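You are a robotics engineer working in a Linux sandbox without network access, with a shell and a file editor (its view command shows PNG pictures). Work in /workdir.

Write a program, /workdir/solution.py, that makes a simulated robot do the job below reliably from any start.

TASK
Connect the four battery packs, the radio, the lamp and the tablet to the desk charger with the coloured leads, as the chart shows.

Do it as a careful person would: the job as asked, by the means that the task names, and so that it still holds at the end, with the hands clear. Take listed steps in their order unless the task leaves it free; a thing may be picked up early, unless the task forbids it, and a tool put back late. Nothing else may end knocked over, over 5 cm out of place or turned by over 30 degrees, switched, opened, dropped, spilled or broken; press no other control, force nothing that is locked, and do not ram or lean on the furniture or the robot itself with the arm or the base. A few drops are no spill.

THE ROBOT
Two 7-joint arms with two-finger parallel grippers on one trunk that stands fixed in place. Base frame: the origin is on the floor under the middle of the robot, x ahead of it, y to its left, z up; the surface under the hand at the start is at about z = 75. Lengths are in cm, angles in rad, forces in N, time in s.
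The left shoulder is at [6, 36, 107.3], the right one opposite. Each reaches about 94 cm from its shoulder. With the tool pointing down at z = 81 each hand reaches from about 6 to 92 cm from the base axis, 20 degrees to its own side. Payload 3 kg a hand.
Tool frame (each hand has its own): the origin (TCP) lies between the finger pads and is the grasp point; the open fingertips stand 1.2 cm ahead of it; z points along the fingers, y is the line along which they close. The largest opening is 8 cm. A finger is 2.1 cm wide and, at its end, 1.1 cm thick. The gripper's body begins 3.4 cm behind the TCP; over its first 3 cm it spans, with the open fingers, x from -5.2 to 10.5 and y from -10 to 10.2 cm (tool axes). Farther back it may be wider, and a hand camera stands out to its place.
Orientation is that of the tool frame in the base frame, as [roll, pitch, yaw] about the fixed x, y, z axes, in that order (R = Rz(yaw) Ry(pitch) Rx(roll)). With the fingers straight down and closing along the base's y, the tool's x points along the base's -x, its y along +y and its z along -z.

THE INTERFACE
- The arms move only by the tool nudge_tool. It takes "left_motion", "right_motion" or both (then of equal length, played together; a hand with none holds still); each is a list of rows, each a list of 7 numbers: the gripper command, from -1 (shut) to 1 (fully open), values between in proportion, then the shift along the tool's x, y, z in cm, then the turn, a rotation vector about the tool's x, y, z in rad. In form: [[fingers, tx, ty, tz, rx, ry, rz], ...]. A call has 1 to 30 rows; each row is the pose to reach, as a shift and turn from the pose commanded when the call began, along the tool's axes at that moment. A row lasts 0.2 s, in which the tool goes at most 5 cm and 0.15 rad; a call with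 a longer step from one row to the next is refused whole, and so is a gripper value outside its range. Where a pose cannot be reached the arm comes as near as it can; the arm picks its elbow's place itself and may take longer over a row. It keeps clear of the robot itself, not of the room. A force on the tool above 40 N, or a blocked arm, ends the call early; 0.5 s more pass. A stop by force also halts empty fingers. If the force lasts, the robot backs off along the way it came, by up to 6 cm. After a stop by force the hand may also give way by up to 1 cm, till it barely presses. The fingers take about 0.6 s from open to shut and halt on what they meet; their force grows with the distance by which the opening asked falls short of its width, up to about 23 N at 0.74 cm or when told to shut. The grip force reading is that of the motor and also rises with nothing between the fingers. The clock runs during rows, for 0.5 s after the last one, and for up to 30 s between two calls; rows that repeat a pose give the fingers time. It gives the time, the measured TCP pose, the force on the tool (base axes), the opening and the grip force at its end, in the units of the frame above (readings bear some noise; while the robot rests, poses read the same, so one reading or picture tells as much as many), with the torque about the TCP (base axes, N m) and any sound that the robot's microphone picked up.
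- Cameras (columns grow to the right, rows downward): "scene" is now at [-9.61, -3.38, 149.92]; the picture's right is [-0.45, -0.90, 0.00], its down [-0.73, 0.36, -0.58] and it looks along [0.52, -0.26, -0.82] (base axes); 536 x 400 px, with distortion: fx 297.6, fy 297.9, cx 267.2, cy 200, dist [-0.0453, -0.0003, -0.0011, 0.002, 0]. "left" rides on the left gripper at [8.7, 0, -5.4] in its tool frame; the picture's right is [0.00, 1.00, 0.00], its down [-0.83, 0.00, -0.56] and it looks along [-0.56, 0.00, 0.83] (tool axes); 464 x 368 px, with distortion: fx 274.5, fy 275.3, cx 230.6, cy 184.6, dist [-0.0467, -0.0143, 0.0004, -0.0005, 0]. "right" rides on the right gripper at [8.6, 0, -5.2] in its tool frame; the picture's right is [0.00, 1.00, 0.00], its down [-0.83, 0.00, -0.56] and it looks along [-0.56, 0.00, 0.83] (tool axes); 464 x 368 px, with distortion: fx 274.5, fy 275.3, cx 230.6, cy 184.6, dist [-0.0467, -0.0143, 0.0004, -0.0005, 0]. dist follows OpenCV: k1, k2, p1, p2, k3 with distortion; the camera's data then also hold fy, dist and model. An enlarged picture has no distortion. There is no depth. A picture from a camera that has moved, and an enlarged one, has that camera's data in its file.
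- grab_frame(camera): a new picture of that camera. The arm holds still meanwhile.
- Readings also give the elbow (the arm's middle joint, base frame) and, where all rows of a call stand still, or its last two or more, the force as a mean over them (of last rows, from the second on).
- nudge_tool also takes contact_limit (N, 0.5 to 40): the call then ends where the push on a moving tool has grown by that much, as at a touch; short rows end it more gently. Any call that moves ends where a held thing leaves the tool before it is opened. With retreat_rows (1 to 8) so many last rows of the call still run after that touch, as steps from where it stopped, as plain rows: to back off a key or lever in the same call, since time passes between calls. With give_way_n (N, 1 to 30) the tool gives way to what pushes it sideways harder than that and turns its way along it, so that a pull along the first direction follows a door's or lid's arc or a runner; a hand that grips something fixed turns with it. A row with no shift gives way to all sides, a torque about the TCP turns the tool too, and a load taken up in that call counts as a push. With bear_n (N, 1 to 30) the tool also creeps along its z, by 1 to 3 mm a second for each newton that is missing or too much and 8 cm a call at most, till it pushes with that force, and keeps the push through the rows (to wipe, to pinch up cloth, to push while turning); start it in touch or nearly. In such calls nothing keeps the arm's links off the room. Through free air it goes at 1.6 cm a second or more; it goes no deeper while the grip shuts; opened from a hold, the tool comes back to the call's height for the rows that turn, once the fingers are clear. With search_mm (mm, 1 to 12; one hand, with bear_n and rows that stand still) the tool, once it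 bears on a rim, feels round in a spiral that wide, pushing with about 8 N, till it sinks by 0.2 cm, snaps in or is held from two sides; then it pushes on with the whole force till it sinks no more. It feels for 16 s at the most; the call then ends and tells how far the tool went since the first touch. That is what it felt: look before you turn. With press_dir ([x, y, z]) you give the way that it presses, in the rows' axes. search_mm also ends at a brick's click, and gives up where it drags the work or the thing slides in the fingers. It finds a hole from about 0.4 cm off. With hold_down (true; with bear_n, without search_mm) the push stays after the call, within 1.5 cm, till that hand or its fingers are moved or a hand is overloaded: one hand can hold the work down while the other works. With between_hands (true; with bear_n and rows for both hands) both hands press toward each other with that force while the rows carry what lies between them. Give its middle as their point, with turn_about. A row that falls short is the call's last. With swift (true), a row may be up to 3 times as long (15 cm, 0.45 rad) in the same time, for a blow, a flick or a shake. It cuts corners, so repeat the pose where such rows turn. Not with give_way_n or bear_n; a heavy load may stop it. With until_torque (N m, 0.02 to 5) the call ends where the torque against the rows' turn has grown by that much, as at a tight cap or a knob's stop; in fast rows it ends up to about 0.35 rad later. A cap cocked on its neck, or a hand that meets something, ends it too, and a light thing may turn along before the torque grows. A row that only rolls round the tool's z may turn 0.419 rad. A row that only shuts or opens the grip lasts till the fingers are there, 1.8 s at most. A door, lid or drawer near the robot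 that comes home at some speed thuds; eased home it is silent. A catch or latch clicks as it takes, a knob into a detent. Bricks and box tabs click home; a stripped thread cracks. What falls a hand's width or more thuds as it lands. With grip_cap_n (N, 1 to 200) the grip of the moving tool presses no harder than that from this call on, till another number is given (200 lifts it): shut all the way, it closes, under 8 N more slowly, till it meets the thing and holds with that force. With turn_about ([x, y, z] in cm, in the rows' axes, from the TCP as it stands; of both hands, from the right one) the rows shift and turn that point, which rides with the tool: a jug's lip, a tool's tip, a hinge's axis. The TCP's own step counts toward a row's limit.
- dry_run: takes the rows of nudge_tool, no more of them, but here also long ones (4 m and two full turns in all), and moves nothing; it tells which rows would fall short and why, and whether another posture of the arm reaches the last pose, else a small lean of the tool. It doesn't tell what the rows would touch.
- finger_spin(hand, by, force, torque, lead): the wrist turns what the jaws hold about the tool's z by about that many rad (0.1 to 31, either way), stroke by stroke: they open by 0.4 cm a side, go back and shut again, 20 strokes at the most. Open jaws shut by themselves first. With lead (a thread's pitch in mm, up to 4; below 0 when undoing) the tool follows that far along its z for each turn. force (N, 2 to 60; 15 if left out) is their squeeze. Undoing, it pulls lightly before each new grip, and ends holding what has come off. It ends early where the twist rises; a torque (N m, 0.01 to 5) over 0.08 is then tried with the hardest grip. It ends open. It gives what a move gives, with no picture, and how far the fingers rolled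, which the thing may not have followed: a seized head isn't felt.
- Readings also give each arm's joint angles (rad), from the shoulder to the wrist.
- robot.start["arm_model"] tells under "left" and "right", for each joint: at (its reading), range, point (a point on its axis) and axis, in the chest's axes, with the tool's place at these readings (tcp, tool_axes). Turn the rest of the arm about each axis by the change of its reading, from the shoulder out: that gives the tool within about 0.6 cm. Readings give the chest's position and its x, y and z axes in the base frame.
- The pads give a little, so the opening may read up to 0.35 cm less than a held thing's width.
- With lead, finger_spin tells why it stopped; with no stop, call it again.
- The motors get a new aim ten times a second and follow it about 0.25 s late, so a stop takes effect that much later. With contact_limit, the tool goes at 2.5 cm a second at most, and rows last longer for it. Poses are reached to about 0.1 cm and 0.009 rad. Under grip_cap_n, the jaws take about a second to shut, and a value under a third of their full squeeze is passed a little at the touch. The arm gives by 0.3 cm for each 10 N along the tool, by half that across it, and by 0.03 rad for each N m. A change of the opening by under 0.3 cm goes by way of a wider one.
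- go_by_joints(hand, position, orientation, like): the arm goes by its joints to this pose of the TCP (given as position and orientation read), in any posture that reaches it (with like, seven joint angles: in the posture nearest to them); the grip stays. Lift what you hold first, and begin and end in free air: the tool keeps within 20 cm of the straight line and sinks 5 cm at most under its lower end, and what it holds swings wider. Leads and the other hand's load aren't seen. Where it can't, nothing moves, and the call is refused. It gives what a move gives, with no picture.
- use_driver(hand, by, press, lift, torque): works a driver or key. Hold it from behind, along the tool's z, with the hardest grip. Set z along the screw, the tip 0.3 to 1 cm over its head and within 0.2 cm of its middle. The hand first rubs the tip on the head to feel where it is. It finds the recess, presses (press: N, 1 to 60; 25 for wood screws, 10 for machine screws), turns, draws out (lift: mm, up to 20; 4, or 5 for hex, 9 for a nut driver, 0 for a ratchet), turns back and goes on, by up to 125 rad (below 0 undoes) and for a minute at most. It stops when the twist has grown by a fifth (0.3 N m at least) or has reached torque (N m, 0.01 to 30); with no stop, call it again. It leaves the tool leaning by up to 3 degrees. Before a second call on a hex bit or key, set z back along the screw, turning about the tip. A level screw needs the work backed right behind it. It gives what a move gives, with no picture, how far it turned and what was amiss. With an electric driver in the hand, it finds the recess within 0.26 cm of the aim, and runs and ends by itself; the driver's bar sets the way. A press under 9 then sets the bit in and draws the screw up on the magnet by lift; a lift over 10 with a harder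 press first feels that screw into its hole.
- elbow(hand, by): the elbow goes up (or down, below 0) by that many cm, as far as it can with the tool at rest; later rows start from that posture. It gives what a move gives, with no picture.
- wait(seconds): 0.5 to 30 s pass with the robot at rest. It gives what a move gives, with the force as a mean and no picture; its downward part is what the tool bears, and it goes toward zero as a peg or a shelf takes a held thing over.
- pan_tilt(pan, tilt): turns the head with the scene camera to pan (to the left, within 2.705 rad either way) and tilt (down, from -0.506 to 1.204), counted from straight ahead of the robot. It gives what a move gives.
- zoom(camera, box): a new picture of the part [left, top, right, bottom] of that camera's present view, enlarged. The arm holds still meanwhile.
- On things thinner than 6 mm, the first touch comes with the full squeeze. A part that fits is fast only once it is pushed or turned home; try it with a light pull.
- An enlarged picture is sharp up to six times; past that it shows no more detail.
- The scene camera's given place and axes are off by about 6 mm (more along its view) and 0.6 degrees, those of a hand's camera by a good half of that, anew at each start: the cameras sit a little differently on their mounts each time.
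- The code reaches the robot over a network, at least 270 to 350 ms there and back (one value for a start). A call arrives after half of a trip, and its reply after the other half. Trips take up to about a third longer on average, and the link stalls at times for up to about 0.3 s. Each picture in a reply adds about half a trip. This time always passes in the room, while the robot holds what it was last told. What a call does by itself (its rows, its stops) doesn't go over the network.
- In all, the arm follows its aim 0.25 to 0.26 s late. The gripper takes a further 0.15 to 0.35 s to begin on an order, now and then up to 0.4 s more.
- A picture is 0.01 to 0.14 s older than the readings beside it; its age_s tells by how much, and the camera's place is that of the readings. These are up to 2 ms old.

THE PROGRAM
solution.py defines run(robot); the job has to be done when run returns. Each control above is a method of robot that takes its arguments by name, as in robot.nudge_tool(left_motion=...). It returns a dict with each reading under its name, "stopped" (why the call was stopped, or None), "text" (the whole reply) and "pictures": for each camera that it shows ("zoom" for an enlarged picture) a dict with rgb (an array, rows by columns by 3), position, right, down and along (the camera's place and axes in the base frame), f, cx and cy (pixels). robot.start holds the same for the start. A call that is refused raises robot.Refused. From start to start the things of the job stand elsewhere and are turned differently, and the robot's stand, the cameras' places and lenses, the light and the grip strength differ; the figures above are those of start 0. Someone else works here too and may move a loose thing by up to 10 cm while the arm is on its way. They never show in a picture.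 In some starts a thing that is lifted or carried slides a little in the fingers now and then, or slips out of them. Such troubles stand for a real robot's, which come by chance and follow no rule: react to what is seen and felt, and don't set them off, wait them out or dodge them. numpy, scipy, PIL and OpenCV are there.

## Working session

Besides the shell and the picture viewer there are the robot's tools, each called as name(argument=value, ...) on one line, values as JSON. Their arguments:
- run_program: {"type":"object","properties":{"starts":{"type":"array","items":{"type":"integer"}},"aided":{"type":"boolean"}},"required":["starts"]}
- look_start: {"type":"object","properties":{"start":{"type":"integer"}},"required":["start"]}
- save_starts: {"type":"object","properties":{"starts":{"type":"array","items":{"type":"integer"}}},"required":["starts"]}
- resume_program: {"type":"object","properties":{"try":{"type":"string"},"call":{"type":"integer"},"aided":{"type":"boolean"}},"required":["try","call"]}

Start 0 reads:
time_s: 0.0
left_position: [48.5, -0.94, 105.92]
left_orientation: [3.141, 0.0, -3.141]
left_contact_force: [-1.2, -0.2, -0.5]
left_ft_torque: [0.04, -0.01, -0.02]
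left_grip_width: 8.01
left_grasp_force: 0.1
left_joint angles: [0.59, 0.058, 0.127, 2.028, -0.009, 1.056, 0.723]
left_elbow: [14.04, 29.52, 138.21]
right_position: [42.29, -45.67, 106.07]
right_orientation: [-3.142, 0.0, 3.142]
right_contact_force: [-0.2, 0.4, -0.1]
right_ft_torque: [0.04, 0.0, 0.03]
right_grip_width: 7.99
right_grasp_force: 0.0
right_joint angles: [-0.279, -0.524, 0.017, 2.616, 0.01, 1.049, -0.269]
right_elbow: [-2.27, -33.86, 138.76]
chest position: [-0.0, 0.0, 107.28]
chest axes: [[1.0, 0.0004, 0.0], [-0.0004, 1.0, 0.0], [0.0, 0.0, 1.0]]
head pan, tilt: [-0.461, 0.955]
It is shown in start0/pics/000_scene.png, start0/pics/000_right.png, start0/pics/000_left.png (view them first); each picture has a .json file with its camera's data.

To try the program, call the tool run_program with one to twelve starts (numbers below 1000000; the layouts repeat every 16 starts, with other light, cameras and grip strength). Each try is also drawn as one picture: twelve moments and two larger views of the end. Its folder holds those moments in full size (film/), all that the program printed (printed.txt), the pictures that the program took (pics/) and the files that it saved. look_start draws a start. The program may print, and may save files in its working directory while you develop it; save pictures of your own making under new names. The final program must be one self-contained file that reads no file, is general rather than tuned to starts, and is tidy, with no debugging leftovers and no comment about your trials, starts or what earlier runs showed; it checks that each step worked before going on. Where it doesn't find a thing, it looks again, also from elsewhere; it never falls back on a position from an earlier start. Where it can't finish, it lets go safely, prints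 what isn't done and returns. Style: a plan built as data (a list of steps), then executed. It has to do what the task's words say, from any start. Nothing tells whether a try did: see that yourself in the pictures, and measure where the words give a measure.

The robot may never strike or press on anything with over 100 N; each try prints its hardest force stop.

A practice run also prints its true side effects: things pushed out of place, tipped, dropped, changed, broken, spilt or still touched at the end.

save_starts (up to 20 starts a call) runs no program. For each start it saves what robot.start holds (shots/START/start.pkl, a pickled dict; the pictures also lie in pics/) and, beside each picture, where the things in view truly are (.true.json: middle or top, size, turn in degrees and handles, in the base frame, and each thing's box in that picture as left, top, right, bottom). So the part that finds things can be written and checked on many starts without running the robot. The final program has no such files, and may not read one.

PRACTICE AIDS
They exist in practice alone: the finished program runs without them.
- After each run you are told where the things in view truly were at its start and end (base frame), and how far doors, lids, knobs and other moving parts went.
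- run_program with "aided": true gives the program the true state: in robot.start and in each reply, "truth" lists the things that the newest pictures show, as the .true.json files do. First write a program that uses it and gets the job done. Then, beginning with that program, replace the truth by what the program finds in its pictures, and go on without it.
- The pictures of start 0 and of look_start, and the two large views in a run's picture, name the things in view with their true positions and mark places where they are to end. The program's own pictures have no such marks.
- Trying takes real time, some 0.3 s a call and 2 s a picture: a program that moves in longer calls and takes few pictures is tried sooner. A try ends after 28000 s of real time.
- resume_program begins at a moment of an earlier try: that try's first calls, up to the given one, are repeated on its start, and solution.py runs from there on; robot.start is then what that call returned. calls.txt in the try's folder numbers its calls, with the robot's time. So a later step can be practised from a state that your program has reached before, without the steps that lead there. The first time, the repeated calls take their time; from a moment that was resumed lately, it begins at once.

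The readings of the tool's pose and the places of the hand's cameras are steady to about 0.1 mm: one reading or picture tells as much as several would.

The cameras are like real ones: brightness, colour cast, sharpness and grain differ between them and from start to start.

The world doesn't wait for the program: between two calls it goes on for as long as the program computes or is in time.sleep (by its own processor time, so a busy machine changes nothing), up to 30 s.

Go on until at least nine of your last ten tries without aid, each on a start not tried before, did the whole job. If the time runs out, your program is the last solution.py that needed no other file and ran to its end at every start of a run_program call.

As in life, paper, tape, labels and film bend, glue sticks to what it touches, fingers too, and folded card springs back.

```bash
cd /workdir; ls -laR . | head -50; cat start0/pics/*.json; nproc; free -g; python3 -c "import cv2, scipy, numpy; print(cv2.__version__, scipy.__version__, numpy.__version__)"
```

```text
.:
total 16
drwxr-xr-x  4 agent agent 4096 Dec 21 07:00 .
drwxr-xr-x 22 root  root  4096 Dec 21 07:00 ..
drwxr-xr-x  2 agent agent 4096 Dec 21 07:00 pics
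drwxr-xr-x  3 agent agent 4096 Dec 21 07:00 start0

./pics:
total 8
drwxr-xr-x 2 agent agent 4096 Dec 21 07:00 .
drwxr-xr-x 4 agent agent 4096 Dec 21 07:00 ..

./start0:
total 12
drwxr-xr-x 3 agent agent 4096 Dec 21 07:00 .
drwxr-xr-x 4 agent agent 4096 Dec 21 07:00 ..
drwxr-xr-x 2 agent agent 4096 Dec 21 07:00 pics

./start0/pics:
total 748
drwxr-xr-x 2 agent agent   4096 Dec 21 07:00 .
drwxr-xr-x 3 agent agent   4096 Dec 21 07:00 ..
-rw-r--r-- 1 agent agent    274 Jan  1  1970 000_left.json
-rw-r--r-- 1 agent agent 224130 Jan  1  1970 000_left.png
-rw-r--r-- 1 agent agent    273 Jan  1  1970 000_right.json
-rw-r--r-- 1 agent agent 223353 Jan  1  1970 000_right.png
-rw-r--r-- 1 agent agent    275 Jan  1  1970 000_scene.json
-rw-r--r-- 1 agent agent 292749 Jan  1  1970 000_scene.png
{"position": [39.97, -0.92, 111.29], "right": [0.0004, 1.0, 0.0003], "down": [0.8268, -0.0005, 0.5625], "along": [0.5625, -0.0001, -0.8268], "f": 274.5, "cx": 230.6, "cy": 184.6, "fy": 275.3, "dist": [-0.0467, -0.0143, 0.0004, -0.0005, 0], "model": "radial", "age_s": 0.053}{"position": [33.76, -45.71, 111.3], "right": [0.0003, 1.0, 0.0005], "down": [0.8268, -0.0005, 0.5625], "along": [0.5625, 0.0002, -0.8268], "f": 274.5, "cx": 230.6, "cy": 184.6, "fy": 275.3, "dist": [-0.0467, -0.0143, 0.0004, -0.0005, 0], "model": "radial", "age_s": 0.048}{"position": [-9.61, -3.38, 149.92], "right": [-0.445, -0.8955, 0.0], "down": [-0.7306, 0.3631, -0.5783], "along": [0.5179, -0.2574, -0.8158], "f": 297.6, "cx": 267.2, "cy": 200.0, "fy": 297.9, "dist": [-0.0453, -0.0003, -0.0011, 0.002, 0], "model": "radial", "age_s": 0.047}2
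               total        used        free      shared  buff/cache   available
Mem:               3           0           3           0           0           3
Swap:              0           0           0
4.12.0 1.16.1 2.3.5
```

View /workdir/start0/pics/000_scene.png

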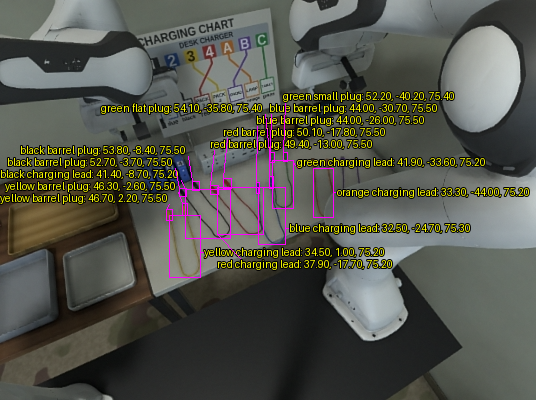

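View /workdir/start0/pics/000_right.png

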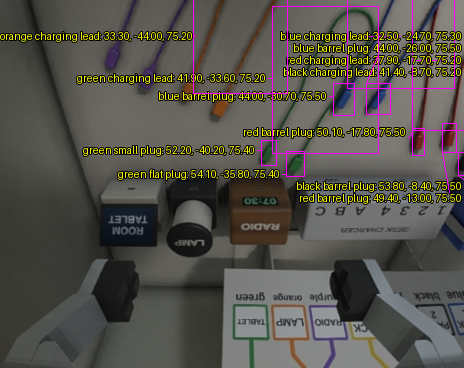

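View /workdir/start0/pics/000_left.png

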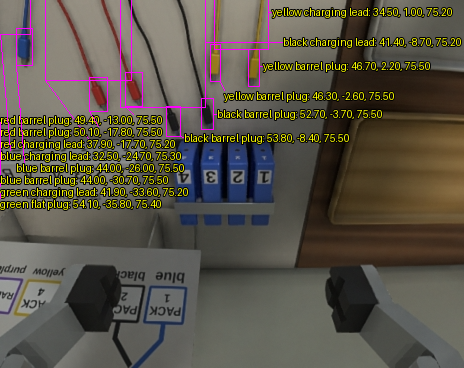

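save_starts(starts=[0,1,2,3,4,5,6,7,8,9,10,11,12,13,14,15])

```text
shots/0: start.pkl, pics/000_scene.true.json, pics/000_right.true.json, pics/000_left.true.json
shots/1: start.pkl, pics/000_scene.true.json, pics/000_right.true.json, pics/000_left.true.json
shots/2: start.pkl, pics/000_scene.true.json, pics/000_right.true.json, pics/000_left.true.json
shots/3: start.pkl, pics/000_scene.true.json, pics/000_right.true.json, pics/000_left.true.json
shots/4: start.pkl, pics/000_scene.true.json, pics/000_right.true.json, pics/000_left.true.json
shots/5: start.pkl, pics/000_scene.true.json, pics/000_right.true.json, pics/000_left.true.json
shots/6: start.pkl, pics/000_scene.true.json, pics/000_right.true.json, pics/000_left.true.json
shots/7: start.pkl, pics/000_scene.true.json, pics/000_right.true.json, pics/000_left.true.json
shots/8: start.pkl, pics/000_scene.true.json, pics/000_right.true.json, pics/000_left.true.json
shots/9: start.pkl, pics/000_scene.true.json, pics/000_right.true.json, pics/000_left.true.json
shots/10: start.pkl, pics/000_scene.true.json, pics/000_right.true.json, pics/000_left.true.json
shots/11: start.pkl, pics/000_scene.true.json, pics/000_right.true.json, pics/000_left.true.json
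shots/12: start.pkl, pics/000_scene.true.json, pics/000_right.true.json, pics/000_left.true.json
shots/13: start.pkl, pics/000_scene.true.json, pics/000_right.true.json, pics/000_left.true.json
shots/14: start.pkl, pics/000_scene.true.json, pics/000_right.true.json, pics/000_left.true.json
shots/15: start.pkl, pics/000_scene.true.json, pics/000_right.true.json, pics/000_left.true.json
```

```bash
cd /workdir; ls shots/0/pics; cat shots/0/pics/*.true.json; python3 -c "
import pickle
d=pickle.load(open('shots/0/start.pkl','rb'))
for k,v in d.items():
    if k=='pictures':
        for c,p in v.items(): print(c,{a:(b if a!='rgb' else b.shape) for a,b in p.items()})
    else: print(k,v)
"; pip list 2>/dev/null
```

```text
000_left.json
000_left.png
000_left.true.json
000_right.json
000_right.png
000_right.true.json
000_scene.json
000_scene.png
000_scene.true.json
{"time_s": 0.0, "things": [{"name": "yellow charging lead", "centre": [34.5, 1.0, 75.2], "corners": [[26.1, 0.2, 75.2], [44.2, -2.4, 75.5], [44.6, 2.4, 75.5], [26.2, 3.5, 75.2]], "top_z": 75.6, "box": [214, -20, 268, 49]}, {"name": "yellow barrel plug", "centre": [46.7, 2.2, 75.5], "size": [1.1, 1.1, 4.2], "yaw": -95.0, "tilt": 90, "foot_top_z": [75.0, 76.1], "box": [248, 49, 259, 86]}, {"name": "yellow barrel plug", "centre": [46.3, -2.6, 75.5], "size": [1.1, 1.1, 4.2], "yaw": -95.0, "tilt": 90, "foot_top_z": [75.0, 76.1], "box": [210, 44, 220, 81]}, {"name": "black charging lead", "centre": [41.4, -8.7, 75.2], "corners": [[33.0, -8.5, 75.2], [33.7, -12.1, 75.2], [51.7, -8.9, 75.5], [50.6, -4.2, 75.5]], "top_z": 75.6, "box": [120, -20, 205, 107]}, {"name": "black barrel plug", "centre": [52.7, -3.7, 75.5], "size": [1.1, 1.1, 4.2], "yaw": -77.0, "tilt": 90, "foot_top_z": [75.0, 76.1], "box": [201, 98, 213, 129]}, {"name":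 "black barrel plug", "centre": [53.8, -8.4, 75.5], "size": [1.1, 1.1, 4.2], "yaw": -77.0, "tilt": 90, "foot_top_z": [75.0, 76.1], "box": [166, 106, 180, 136]}, {"name": "red charging lead", "centre": [37.9, -17.7, 75.2], "corners": [[30.1, -16.9, 75.2], [30.3, -20.9, 75.2], [48.0, -18.2, 75.5], [47.4, -13.5, 75.5]], "top_z": 75.6, "box": [45, -18, 131, 80]}, {"name": "red barrel plug", "centre": [49.4, -13.0, 75.5], "size": [1.1, 1.1, 4.2], "yaw": -79.0, "tilt": 90, "foot_top_z": [75.0, 76.1], "box": [125, 72, 142, 106]}, {"name": "red barrel plug", "centre": [50.1, -17.8, 75.5], "size": [1.1, 1.1, 4.2], "yaw": -80.0, "tilt": 90, "foot_top_z": [75.0, 76.1], "box": [89, 77, 107, 111]}, {"name": "blue charging lead", "centre": [32.5, -24.7, 75.3], "corners": [[24.1, -24.3, 75.2], [42.0, -29.9, 75.5], [42.0, -25.2, 75.5], [24.8, -21.3, 75.3]], "top_z": 75.6, "box": [-10, -10, 30, 34]}, {"name": "blue barrel plug", "centre": [44.0, -26.0, 75.5], "size": [1.1, 1.1, 4.2], "yaw": -111.0, "tilt": 90, "foot_top_z": [75.0, 76.1], "box": [16, 28, 32, 65]}, {"name": "blue barrel plug", "centre": [44.0, -30.7, 75.5], "size": [1.1, 1.1, 4.2], "yaw": -111.0, "tilt": 90, "foot_top_z": [75.0, 76.1], "box": [-13, 32, -1, 68]}, {"name": "green charging lead", "centre": [41.9, -33.6, 75.2], "corners": [[33.7, -32.0, 75.2], [50.3, -39.5, 75.4], [52.1, -35.0, 75.4], [35.1, -28.7, 75.2]], "top_z": 75.5, "box": [-16, 78, -11, 113]}, {"name": "green flat plug", "centre": [54.1, -35.8, 75.4], "size": [1.6, 0.9, 4.2], "yaw": -111.0, "tilt": 90, "foot_top_z": [75.0, 75.9], "box": [-17, 111, -5, 140]}, {"name": "green small plug", "centre": [52.2, -40.2, 75.4], "size": [1.3, 0.9, 4.0], "yaw": -112.0, "tilt": 90, "foot_top_z": [75.0, 75.9]}, {"name": "orange charging lead", "centre": [33.3, -44.0, 75.2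], "corners": [[25.2, -41.8, 75.2], [41.2, -50.6, 75.4], [43.3, -46.3, 75.4], [26.4, -38.7, 75.2]], "top_z": 75.5}]}{"time_s": 0.0, "things": [{"name": "yellow charging lead", "centre": [34.5, 1.0, 75.2], "corners": [[26.1, 0.2, 75.2], [44.2, -2.4, 75.5], [44.6, 2.4, 75.5], [26.2, 3.5, 75.2]], "top_z": 75.6}, {"name": "yellow barrel plug", "centre": [46.7, 2.2, 75.5], "size": [1.1, 1.1, 4.2], "yaw": -95.0, "tilt": 90, "foot_top_z": [75.0, 76.1]}, {"name": "yellow barrel plug", "centre": [46.3, -2.6, 75.5], "size": [1.1, 1.1, 4.2], "yaw": -95.0, "tilt": 90, "foot_top_z": [75.0, 76.1]}, {"name": "black charging lead", "centre": [41.4, -8.7, 75.2], "corners": [[33.0, -8.5, 75.2], [33.7, -12.1, 75.2], [51.7, -8.9, 75.5], [50.6, -4.2, 75.5]], "top_z": 75.6, "box": [464, 104, 478, 153]}, {"name": "black barrel plug", "centre": [52.7, -3.7, 75.5], "size": [1.1, 1.1, 4.2], "yaw": -77.0, "tilt": 90, "foot_top_z": [75.0, 76.1]}, {"name": "black barrel plug", "centre": [53.8, -8.4, 75.5], "size": [1.1, 1.1, 4.2], "yaw": -77.0, "tilt": 90, "foot_top_z": [75.0, 76.1], "box": [458, 152, 470, 175]}, {"name": "red charging lead", "centre": [37.9, -17.7, 75.2], "corners": [[30.1, -16.9, 75.2], [30.3, -20.9, 75.2], [48.0, -18.2, 75.5], [47.4, -13.5, 75.5]], "top_z": 75.6, "box": [412, -12, 477, 130]}, {"name": "red barrel plug", "centre": [49.4, -13.0, 75.5], "size": [1.1, 1.1, 4.2], "yaw": -79.0, "tilt": 90, "foot_top_z": [75.0, 76.1], "box": [442, 123, 456, 152]}, {"name": "red barrel plug", "centre": [50.1, -17.8, 75.5], "size": [1.1, 1.1, 4.2], "yaw": -80.0, "tilt": 90, "foot_top_z": [75.0, 76.1], "box": [412, 128, 424, 155]}, {"name": "blue charging lead", "centre": [32.5, -24.7, 75.3], "corners": [[24.1, -24.3, 75.2], [42.0, -29.9, 75.5], [42.0, -25.2, 75.5], [24.8, -21.3, 75.3]], "top_z":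 75.6, "box": [347, -17, 454, 88]}, {"name": "blue barrel plug", "centre": [44.0, -26.0, 75.5], "size": [1.1, 1.1, 4.2], "yaw": -111.0, "tilt": 90, "foot_top_z": [75.0, 76.1], "box": [366, 83, 390, 114]}, {"name": "blue barrel plug", "centre": [44.0, -30.7, 75.5], "size": [1.1, 1.1, 4.2], "yaw": -111.0, "tilt": 90, "foot_top_z": [75.0, 76.1], "box": [333, 83, 354, 115]}, {"name": "green charging lead", "centre": [41.9, -33.6, 75.2], "corners": [[33.7, -32.0, 75.2], [50.3, -39.5, 75.4], [52.1, -35.0, 75.4], [35.1, -28.7, 75.2]], "top_z": 75.5, "box": [272, 6, 378, 153]}, {"name": "green flat plug", "centre": [54.1, -35.8, 75.4], "size": [1.6, 0.9, 4.2], "yaw": -111.0, "tilt": 90, "foot_top_z": [75.0, 75.9], "box": [286, 151, 304, 176]}, {"name": "green small plug", "centre": [52.2, -40.2, 75.4], "size": [1.3, 0.9, 4.0], "yaw": -112.0, "tilt": 90, "foot_top_z": [75.0, 75.9], "box": [261, 140, 276, 165]}, {"name": "orange charging lead", "centre": [33.3, -44.0, 75.2], "corners": [[25.2, -41.8, 75.2], [41.2, -50.6, 75.4], [43.3, -46.3, 75.4], [26.4, -38.7, 75.2]], "top_z": 75.5, "box": [193, -20, 287, 93]}]}{"time_s": 0.0, "things": [{"name": "yellow charging lead", "centre": [34.5, 1.0, 75.2], "corners": [[26.1, 0.2, 75.2], [44.2, -2.4, 75.5], [44.6, 2.4, 75.5], [26.2, 3.5, 75.2]], "top_z": 75.6, "box": [169, 215, 200, 277]}, {"name": "yellow barrel plug", "centre": [46.7, 2.2, 75.5], "size": [1.1, 1.1, 4.2], "yaw": -95.0, "tilt": 90, "foot_top_z": [75.0, 76.1], "box": [166, 209, 172, 220]}, {"name": "yellow barrel plug", "centre": [46.3, -2.6, 75.5], "size": [1.1, 1.1, 4.2], "yaw": -95.0, "tilt": 90, "foot_top_z": [75.0, 76.1], "box": [182, 203, 187, 215]}, {"name": "black charging lead", "centre": [41.4, -8.7, 75.2], "corners": [[33.0, -8.5, 75.2], [33.7, -12.1, 75.2], [51.7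, -8.9, 75.5], [50.6, -4.2, 75.5]], "top_z": 75.6, "box": [185, 189, 230, 238]}, {"name": "black barrel plug", "centre": [52.7, -3.7, 75.5], "size": [1.1, 1.1, 4.2], "yaw": -77.0, "tilt": 90, "foot_top_z": [75.0, 76.1], "box": [179, 188, 186, 196]}, {"name": "black barrel plug", "centre": [53.8, -8.4, 75.5], "size": [1.1, 1.1, 4.2], "yaw": -77.0, "tilt": 90, "foot_top_z": [75.0, 76.1], "box": [192, 181, 199, 190]}, {"name": "red charging lead", "centre": [37.9, -17.7, 75.2], "corners": [[30.1, -16.9, 75.2], [30.3, -20.9, 75.2], [48.0, -18.2, 75.5], [47.4, -13.5, 75.5]], "top_z": 75.6, "box": [217, 187, 263, 234]}, {"name": "red barrel plug", "centre": [49.4, -13.0, 75.5], "size": [1.1, 1.1, 4.2], "yaw": -79.0, "tilt": 90, "foot_top_z": [75.0, 76.1], "box": [210, 185, 218, 194]}, {"name": "red barrel plug", "centre": [50.1, -17.8, 75.5], "size": [1.1, 1.1, 4.2], "yaw": -80.0, "tilt": 90, "foot_top_z": [75.0, 76.1], "box": [223, 178, 231, 188]}, {"name": "blue charging lead", "centre": [32.5, -24.7, 75.3], "corners": [[24.1, -24.3, 75.2], [42.0, -29.9, 75.5], [42.0, -25.2, 75.5], [24.8, -21.3, 75.3]], "top_z": 75.6, "box": [258, 187, 285, 244]}, {"name": "blue barrel plug", "centre": [44.0, -26.0, 75.5], "size": [1.1, 1.1, 4.2], "yaw": -111.0, "tilt": 90, "foot_top_z": [75.0, 76.1], "box": [256, 182, 259, 193]}, {"name": "blue barrel plug", "centre": [44.0, -30.7, 75.5], "size": [1.1, 1.1, 4.2], "yaw": -111.0, "tilt": 90, "foot_top_z": [75.0, 76.1], "box": [269, 176, 273, 188]}, {"name": "green charging lead", "centre": [41.9, -33.6, 75.2], "corners": [[33.7, -32.0, 75.2], [50.3, -39.5, 75.4], [52.1, -35.0, 75.4], [35.1, -28.7, 75.2]], "top_z": 75.5, "box": [272, 160, 293, 208]}, {"name": "green flat plug", "centre": [54.1, -35.8, 75.4], "size": [1.6, 0.9, 4.2], "yaw": -111.0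, "tilt": 90, "foot_top_z": [75.0, 75.9], "box": [269, 152, 274, 162]}, {"name": "green small plug", "centre": [52.2, -40.2, 75.4], "size": [1.3, 0.9, 4.0], "yaw": -112.0, "tilt": 90, "foot_top_z": [75.0, 75.9], "box": [283, 152, 287, 161]}, {"name": "orange charging lead", "centre": [33.3, -44.0, 75.2], "corners": [[25.2, -41.8, 75.2], [41.2, -50.6, 75.4], [43.3, -46.3, 75.4], [26.4, -38.7, 75.2]], "top_z": 75.5, "box": [313, 168, 333, 217]}]}stopped None
text time_s: 0.0
left_position: [48.5, -0.94, 105.92]
left_orientation: [3.141, 0.0, -3.141]
left_contact_force: [-1.2, -0.2, -0.5]
left_ft_torque: [0.04, -0.01, -0.02]
left_grip_width: 8.01
left_grasp_force: 0.1
left_joint angles: [0.59, 0.058, 0.127, 2.028, -0.009, 1.056, 0.723]
left_elbow: [14.04, 29.52, 138.21]
right_position: [42.29, -45.67, 106.07]
right_orientation: [-3.142, 0.0, 3.142]
right_contact_force: [-0.2, 0.4, -0.1]
right_ft_torque: [0.04, 0.0, 0.03]
right_grip_width: 7.99
right_grasp_force: 0.0
right_joint angles: [-0.279, -0.524, 0.017, 2.616, 0.01, 1.049, -0.269]
right_elbow: [-2.27, -33.86, 138.76]
chest position: [-0.0, 0.0, 107.28]
chest axes: [[1.0, 0.0004, 0.0], [-0.0004, 1.0, 0.0], [0.0, 0.0, 1.0]]
head pan, tilt: [-0.461, 0.955]
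time_s 0.0
left_position [48.5, -0.94, 105.92]
left_orientation [3.141, 0.0, -3.141]
left_contact_force [-1.2, -0.2, -0.5]
left_ft_torque [0.04, -0.01, -0.02]
left_grip_width 8.01
left_grasp_force 0.1
left_joint angles [0.59, 0.058, 0.127, 2.028, -0.009, 1.056, 0.723]
left_elbow [14.04, 29.52, 138.21]
right_position [42.29, -45.67, 106.07]
right_orientation [-3.142, 0.0, 3.142]
right_contact_force [-0.2, 0.4, -0.1]
right_ft_torque [0.04, 0.0, 0.03]
right_grip_width 7.99
right_grasp_force 0.0
right_joint angles [-0.279, -0.524, 0.017, 2.616, 0.01, 1.049, -0.269]
right_elbow [-2.27, -33.86, 138.76]
chest position [-0.0, 0.0, 107.28]
chest axes [[1.0, 0.0004, 0.0], [-0.0004, 1.0, 0.0], [0.0, 0.0, 1.0]]
head pan, tilt [-0.461, 0.955]
scene {'position': array([ -9.61,  -3.38, 149.92]), 'right': array([-0.445 , -0.8955,  0.    ]), 'down': array([-0.7306,  0.3631, -0.5783]), 'along': array([ 0.5179, -0.2574, -0.8158]), 'f': 297.6, 'cx': 267.2, 'cy': 200.0, 'fy': 297.9, 'dist': array([-0.0453, -0.0003, -0.0011,  0.002 ,  0.    ]), 'model': 'radial', 'age_s': 0.047, 'rgb': (400, 536, 3)}
right {'position': array([ 33.76, -45.71, 111.3 ]), 'right': array([3.e-04, 1.e+00, 5.e-04]), 'down': array([ 8.268e-01, -5.000e-04,  5.625e-01]), 'along': array([ 5.625e-01,  2.000e-04, -8.268e-01]), 'f': 274.5, 'cx': 230.6, 'cy': 184.6, 'fy': 275.3, 'dist': array([-0.0467, -0.0143,  0.0004, -0.0005,  0.    ]), 'model': 'radial', 'age_s': 0.048, 'rgb': (368, 464, 3)}
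left {'position': array([ 39.97,  -0.92, 111.29]), 'right': array([4.e-04, 1.e+00, 3.e-04]), 'down': array([ 8.268e-01, -5.000e-04,  5.625e-01]), 'along': array([ 5.625e-01, -1.000e-04, -8.268e-01]), 'f': 274.5, 'cx': 230.6, 'cy': 184.6, 'fy': 275.3, 'dist': array([-0.0467, -0.0143,  0.0004, -0.0005,  0.    ]), 'model': 'radial', 'age_s': 0.053, 'rgb': (368, 464, 3)}
arm_model {'left': {'at': [0.59044, 0.05777, 0.12741, 2.02877, -0.00838, 1.05558, 0.72204], 'range': [[-2.86234, 2.86234], [-1.72788, 1.72788], [-2.86234, 2.86234], [0.10472, 3.03687], [-2.86234, 2.86234], [-0.57596, 3.12414], [-3.64774, 2.07694]], 'point': [[6.0, 36.0, 0.0], [6.0, 36.0, 0.0], [7.52, 34.98, 31.55], [13.72, 29.57, 31.07], [41.9, 4.86, 19.33], [41.9, 4.86, 19.33], [48.51, -0.96, 8.63]], 'axis': [[0.0, 0.0, -1.0], [0.5567, 0.8307, 0.0], [-0.048, 0.0321, -0.9983], [0.6575, 0.7534, -0.0073], [-0.6532, 0.5749, 0.4927], [0.6606, 0.7507, 0.0], [0.0001, 0.0, 1.0]], 'slides': [False, False, False, False, False, False, False], 'tcp': [48.51, -0.96, -1.37], 'tool_axes': [[-1.0, -0.0004, 0.0001], [-0.0004, 1.0, 0.0], [-0.0001, 0.0, -1.0]]}, 'right': {'at': [-0.27873, -0.5236, 0.01658, 2.61677, 0.0096, 1.04807, -0.26965], 'range': [[-2.86234, 2.86234], [-1.72788, 1.72788], [-2.86234, 2.86234], [0.10472, 3.03687], [-2.86234, 2.86234], [-0.57596, 3.12414], [-3.64774, 2.07694]], 'point': [[6.0, -36.0, 0.0], [6.0, -36.0, 0.0], [-9.19, -31.65, 27.37], [-2.28, -33.49, 31.49], [33.79, -43.35, 19.47], [33.79, -43.35, 19.47], [42.27, -45.69, 8.78]], 'axis': [[0.0, 0.0, 1.0], [0.2752, 0.9614, 0.0], [-0.4806, 0.1376, 0.8661], [0.2613, 0.9652, -0.0083], [0.8353, -0.2304, -0.4991], [0.2659, 0.964, 0.0], [0.0001, 0.0, -1.0]], 'slides': [False, False, False, False, False, False, False], 'tcp': [42.27, -45.69, -1.22], 'tool_axes':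 [[-1.0, -0.0005, -0.0001], [-0.0005, 1.0, 0.0], [0.0001, 0.0, -1.0]]}}
```

View /workdir/view/s0_scene.png

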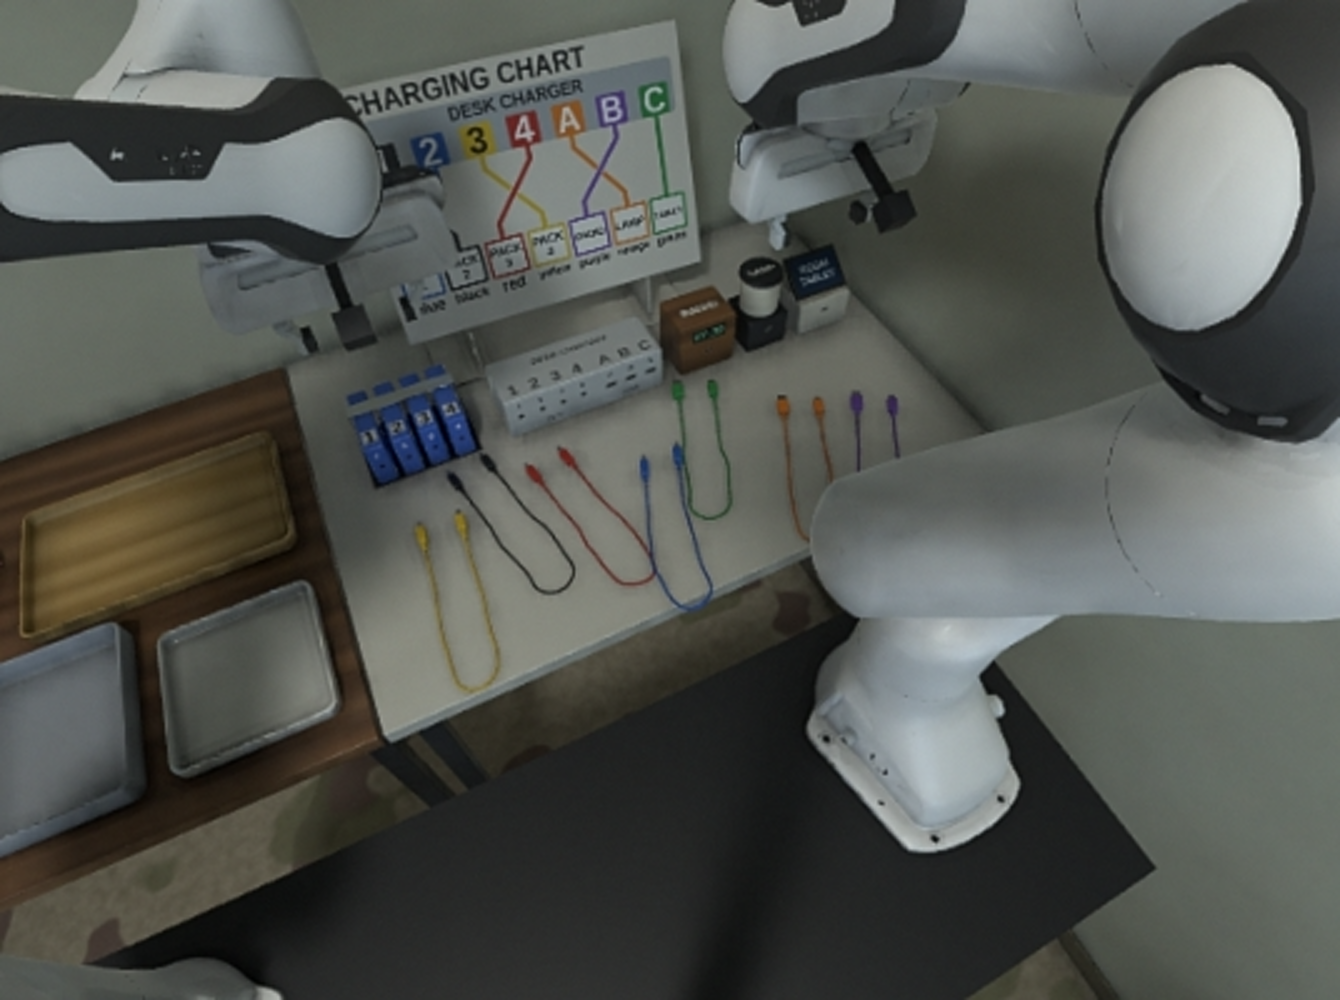

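View /workdir/view/s0_right.png

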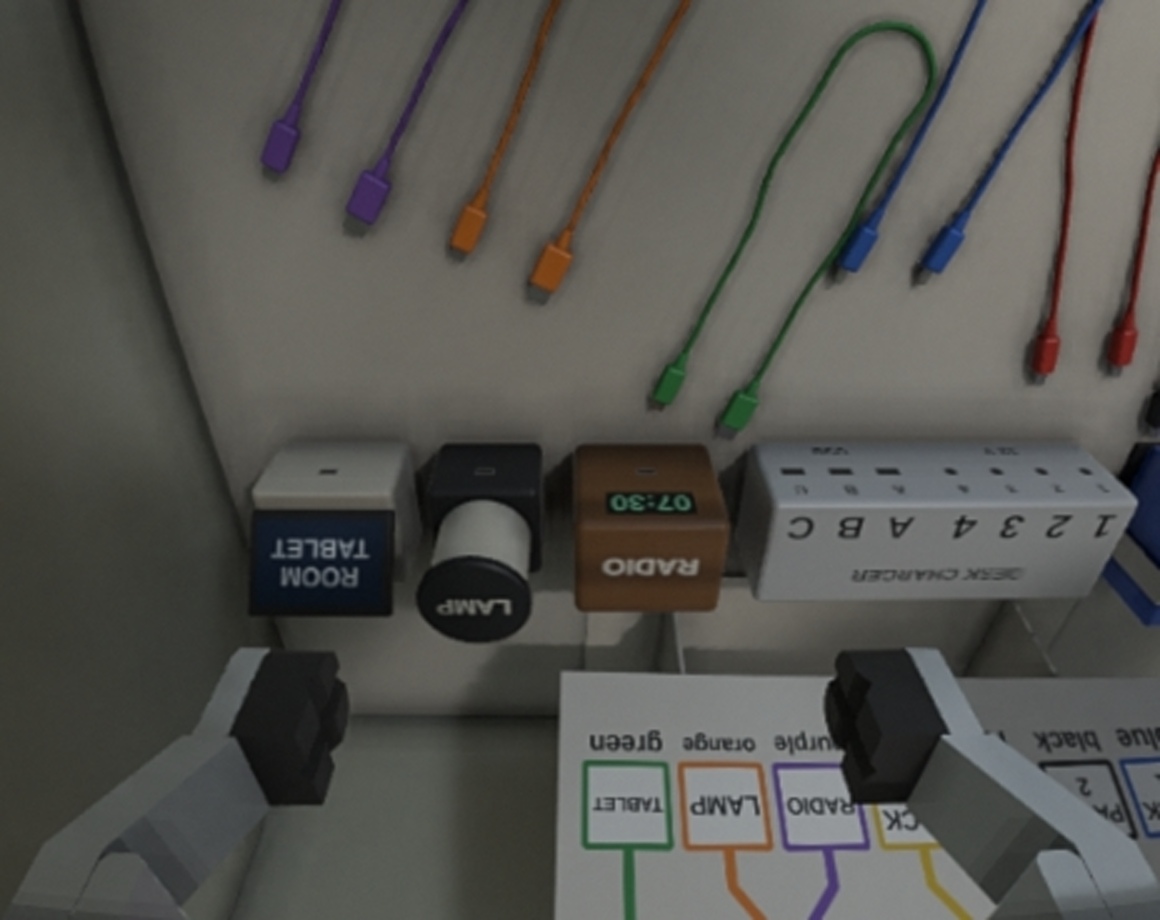

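View /workdir/view/sc0.png

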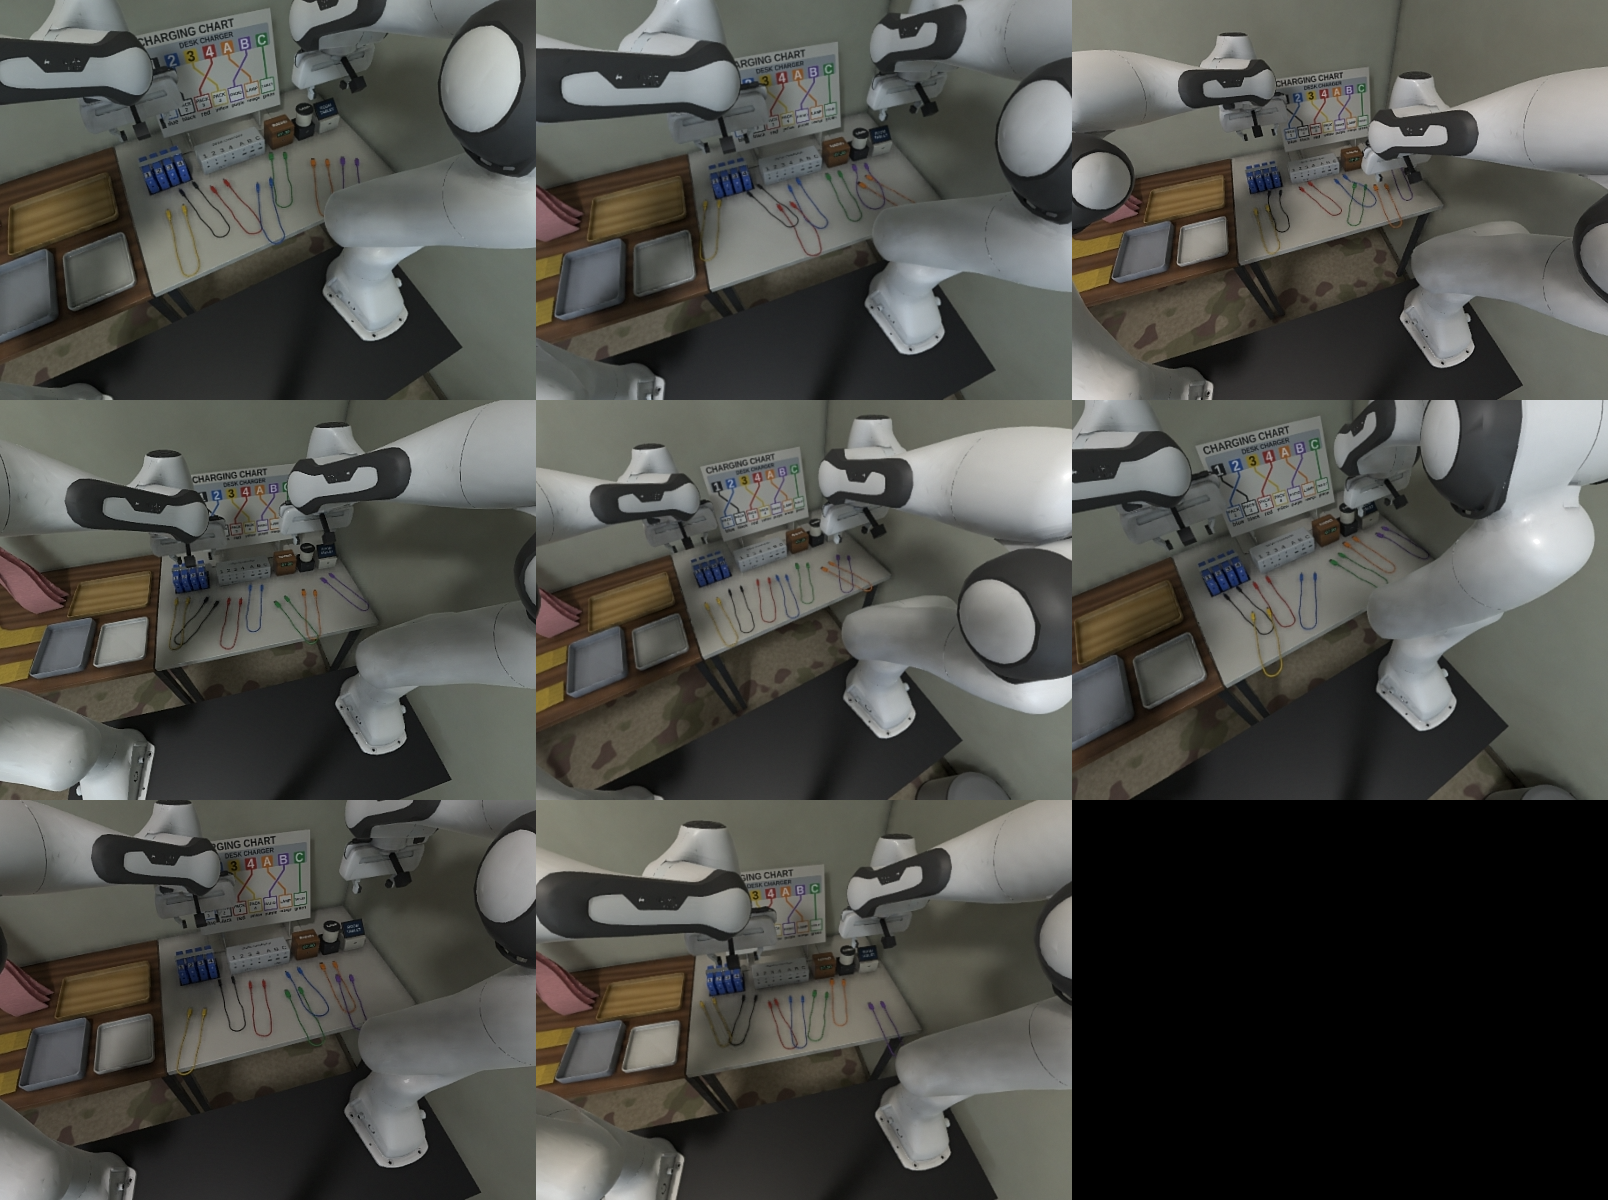

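View /workdir/view/sc1.png

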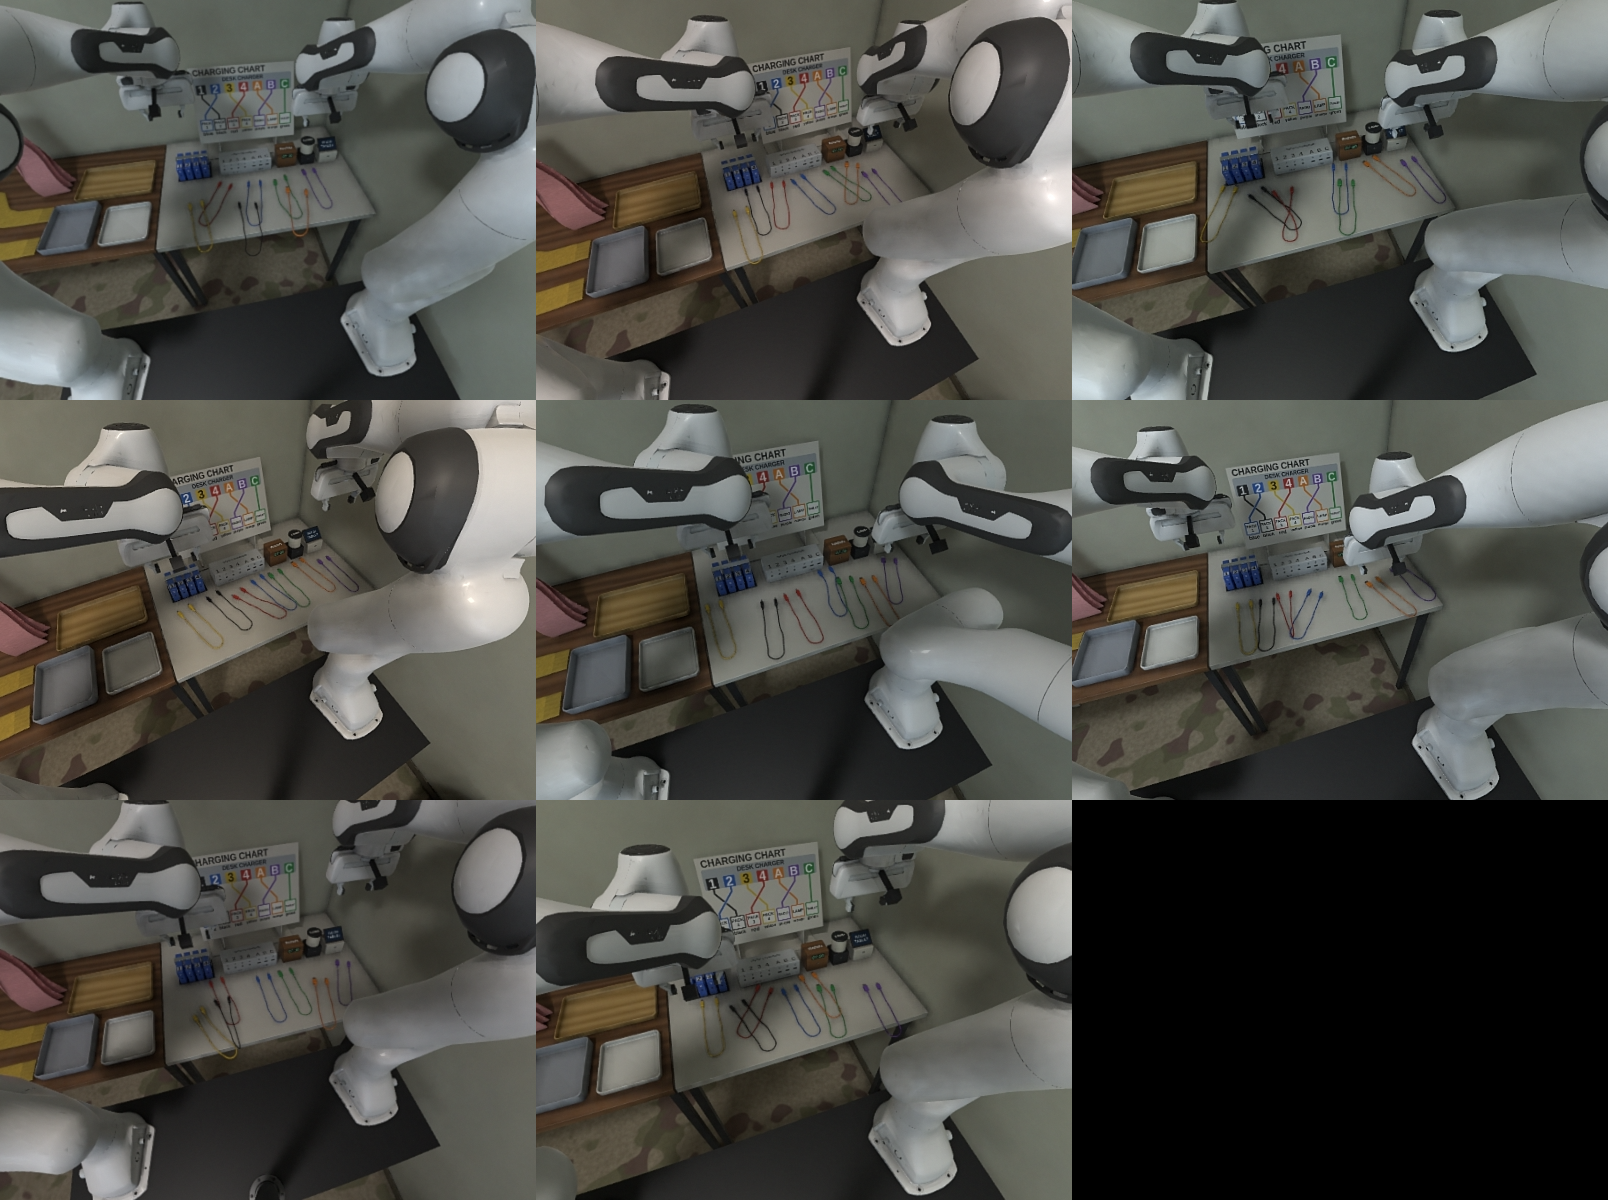

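```bash
cd /workdir; cat > lib0.py <<'EOF'
import numpy as np, pickle, cv2
from scipy.spatial.transform import Rotation as Rot
def ori(yaw=0.,pitch=0.):
    """fingers down, leaning forward by pitch, heading yaw"""
    return Rot.from_euler('z',yaw).as_matrix()@Rot.from_euler('y',-pitch).as_matrix()@np.diag([-1.,1,-1])
class B:
    def __init__(s,robot):
        s.r=robot; s.last=robot.start; s.n=0; s.g={'left':1.,'right':1.}
    def pose(s,h):
        return np.array(s.last[h+'_position']),Rot.from_euler('xyz',s.last[h+'_orientation']).as_matrix()
    def move(s,h,p,R=None,g=None,step=4.,hold=0,**kw):
        p0,R0=s.pose(h)
        if R is None:R=R0
        if g is not None:s.g[h]=g
        d=R0.T@(np.array(p,float)-p0); w=Rot.from_matrix(R0.T@R).as_rotvec()
        n=int(max(1,np.ceil(np.linalg.norm(d)/step),np.ceil(np.linalg.norm(w)/0.13)))
        rows=[[s.g[h],*(d*k/n),*(w*k/n)] for k in list(range(1,n+1))+[n]*hold]
        s.last=s.r.nudge_tool(**{h+'_motion':[[float(x) for x in r] for r in rows]},**kw)
        return s.last
    def save(s,r,name):
        pickle.dump(r,open(f'{name}.pkl','wb'))
    def grab(s,c,name):
        r=s.r.grab_frame(camera=c); s.save(r,name); return r
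    def zoom(s,c,box,name):
        r=s.r.zoom(camera=c,box=box); s.save(r,name); return r
EOF
(cat lib0.py; cat <<'EOF'
import time
def run(robot):
    b=B(robot)
    t=time.time()
    r=b.move('left',[40,30,110],ori()); print(r['text'],list(r['pictures']),time.time()-t)
    b.move('right',[36,-45,106],ori())
    b.zoom('scene',[110,0,360,190],'z_scene')
    b.zoom('scene',[120,0,290,140],'z_chart')
    for i,y in enumerate([-54,-42,-28,-18,-4]):
        r=b.move('right',[48,y,88],ori(0,0.6)); print(r['text'],time.time()-t)
        b.grab('right',f'g{i}')
        r=b.zoom('right',[130,40,330,200],f'z{i}'); print(r['text'],{k:v for k,v in r['pictures']['zoom'].items() if k!='rgb'},r['pictures']['zoom']['rgb'].shape,time.time()-t)
EOF
) > solution.py
```

```text
(no output)
```

run_program(starts=[0], aided=true)

```text
start 0: the program ran to its end; ended at 18 s after 19 calls; force stops 0; side effects: none; picture: runs/002_start0/film.png
truly, at the start (base frame, cm): yellow charging lead middle [34.5, 1.0, 75.2]; yellow barrel plug middle [46.7, 2.2, 75.5], turned -95.0 degrees; yellow barrel plug middle [46.3, -2.6, 75.5], turned -95.0 degrees; black charging lead middle [41.4, -8.7, 75.2]; black barrel plug middle [52.7, -3.7, 75.5], turned -77.0 degrees; black barrel plug middle [53.8, -8.4, 75.5], turned -77.0 degrees; red charging lead middle [37.9, -17.7, 75.2]; red barrel plug middle [49.4, -13.0, 75.5], turned -79.0 degrees; red barrel plug middle [50.1, -17.8, 75.5], turned -80.0 degrees; blue charging lead middle [32.5, -24.7, 75.3]; blue barrel plug middle [44.0, -26.0, 75.5], turned -111.0 degrees; blue barrel plug middle [44.0, -30.7, 75.5], turned -111.0 degrees; green charging lead middle [41.9, -33.6, 75.2]; green flat plug middle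 [54.1, -35.8, 75.4], turned -111.0 degrees; green small plug middle [52.2, -40.2, 75.4], turned -112.0 degrees; orange charging lead middle [33.3, -44.0, 75.2]
truly, at the end (base frame, cm): yellow charging lead middle [34.5, 1.0, 75.2]; yellow barrel plug middle [46.7, 2.2, 75.5], turned -95.0 degrees; yellow barrel plug middle [46.3, -2.6, 75.5], turned -95.0 degrees; black charging lead middle [41.4, -8.7, 75.2]; black barrel plug middle [52.7, -3.7, 75.5], turned -77.0 degrees; black barrel plug middle [53.8, -8.4, 75.5], turned -77.0 degrees; red charging lead middle [37.9, -17.7, 75.2]; red barrel plug middle [49.4, -13.0, 75.5], turned -79.0 degrees; red barrel plug middle [50.1, -17.8, 75.5], turned -80.0 degrees; blue charging lead middle [32.5, -24.7, 75.3]; blue barrel plug middle [44.0, -26.0, 75.5], turned -111.0 degrees; blue barrel plug middle [44.0, -30.7, 75.5], turned -111.0 degrees; green charging lead middle [41.9, -33.6, 75.2]; green flat plug middle [54.1, -35.8, 75.4], turned -111.0 degrees; green small plug middle [52.2, -40.2, 75.4], turned -112.0 degrees; orange charging lead middle [33.3, -44.0, 75.2]

left_ft_torque: [0.03, 0.0, -0.01]
left_grip_width: 8.01
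left_grasp_force: 0.0
left_joint angles: [0.361, -0.677, -0.164, 2.623, -0.11, 1.192, 0.276]
left_elbow: [-5.92, 41.93, 136.86]
right_position: [47.99, -23.69, 88.24]
right_orientation: [-3.14, 0.587, -3.136]
right_contact_force: [0.3, -0.1, 0.1]
right_ft_torque: [-0.02, 0.03, 0.01]
right_grip_width: 7.99
right_grasp_force: 0.0
right_joint angles: [2.878, -0.25, -2.3, 2.772, 0.965, -0.565, -0.506]
right_elbow: [20.04, -33.51, 136.77]
right hand out of reach, approached as far as the arm can: row 2 (row 2: joint 1, 6 at its end (1 is at the shoulder); short by 2.3 cm and 0.0 rad)
right joints allow a turn about the tool's z of: [2.618, -3.142]
chest position: [-0.0, 0.01, 107.28]
chest axes: [[1.0, 0.0001, 0.0], [-0.0001, 1.0, -0.0001], [0.0, 0.0001, 1.0]]
head pan, tilt: [-0.461, 0.955] 21.95354175567627
2.27 times; it has an f, cx and cy of its own {'position': array([ 38.01, -23.78,  87.86]), 'right': array([-3.1e-03,  1.0e+00, -9.0e-04]), 'down': array([0.3786, 0.0021, 0.9255]), 'along': array([ 0.9255,  0.0025, -0.3786]), 'f': 622.0, 'cx': 233.1, 'cy': 336.5, 'age_s': 0.027} (374, 464, 3) 24.75751805305481
time_s: 16.9
left_position: [39.9, 30.03, 109.72]
left_orientation: [3.141, 0.0, -3.14]
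left_contact_force: [-0.5, -0.2, 0.5]
left_ft_torque: [0.01, 0.0, -0.02]
left_grip_width: 8.01
left_grasp_force: 0.0
left_joint angles: [0.361, -0.677, -0.164, 2.623, -0.11, 1.192, 0.276]
left_elbow: [-5.92, 41.93, 136.86]
right_position: [47.96, -22.75, 88.35]
right_orientation: [3.133, 0.583, -3.135]
right_contact_force: [0.1, 0.0, -0.4]
right_ft_torque: [0.0, 0.0, 0.0]
right_grip_width: 7.99
right_grasp_force: 0.0
right_joint angles: [2.869, -0.26, -2.269, 2.756, 0.998, -0.567, -0.531]
right_elbow: [20.55, -33.77, 136.28]
right hand out of reach, approached as far as the arm can: row 1 (row 1: joint 1, 6 at its end (1 is at the shoulder); short by 3.2 cm and 0.017 rad)
right joints allow a turn about the tool's z of: [2.618, -3.142]
chest position: [-0.01, 0.01, 107.28]
chest axes: [[1.0, 0.0, 0.0001], [0.0, 1.0, -0.0001], [-0.0001, 0.0001, 1.0]]
head pan, tilt: [-0.461, 0.955] 25.661993265151978
2.27 times; it has an f, cx and cy of its own {'position': array([ 38.  , -22.91,  87.97]), 'right': array([-0.0095,  0.9999,  0.0071]), 'down': array([ 0.3807, -0.0029,  0.9247]), 'along': array([ 0.9247,  0.0115, -0.3806]), 'f': 622.0, 'cx': 233.1, 'cy': 336.5, 'age_s': 0.034} (374, 464, 3) 28.502501487731934
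```

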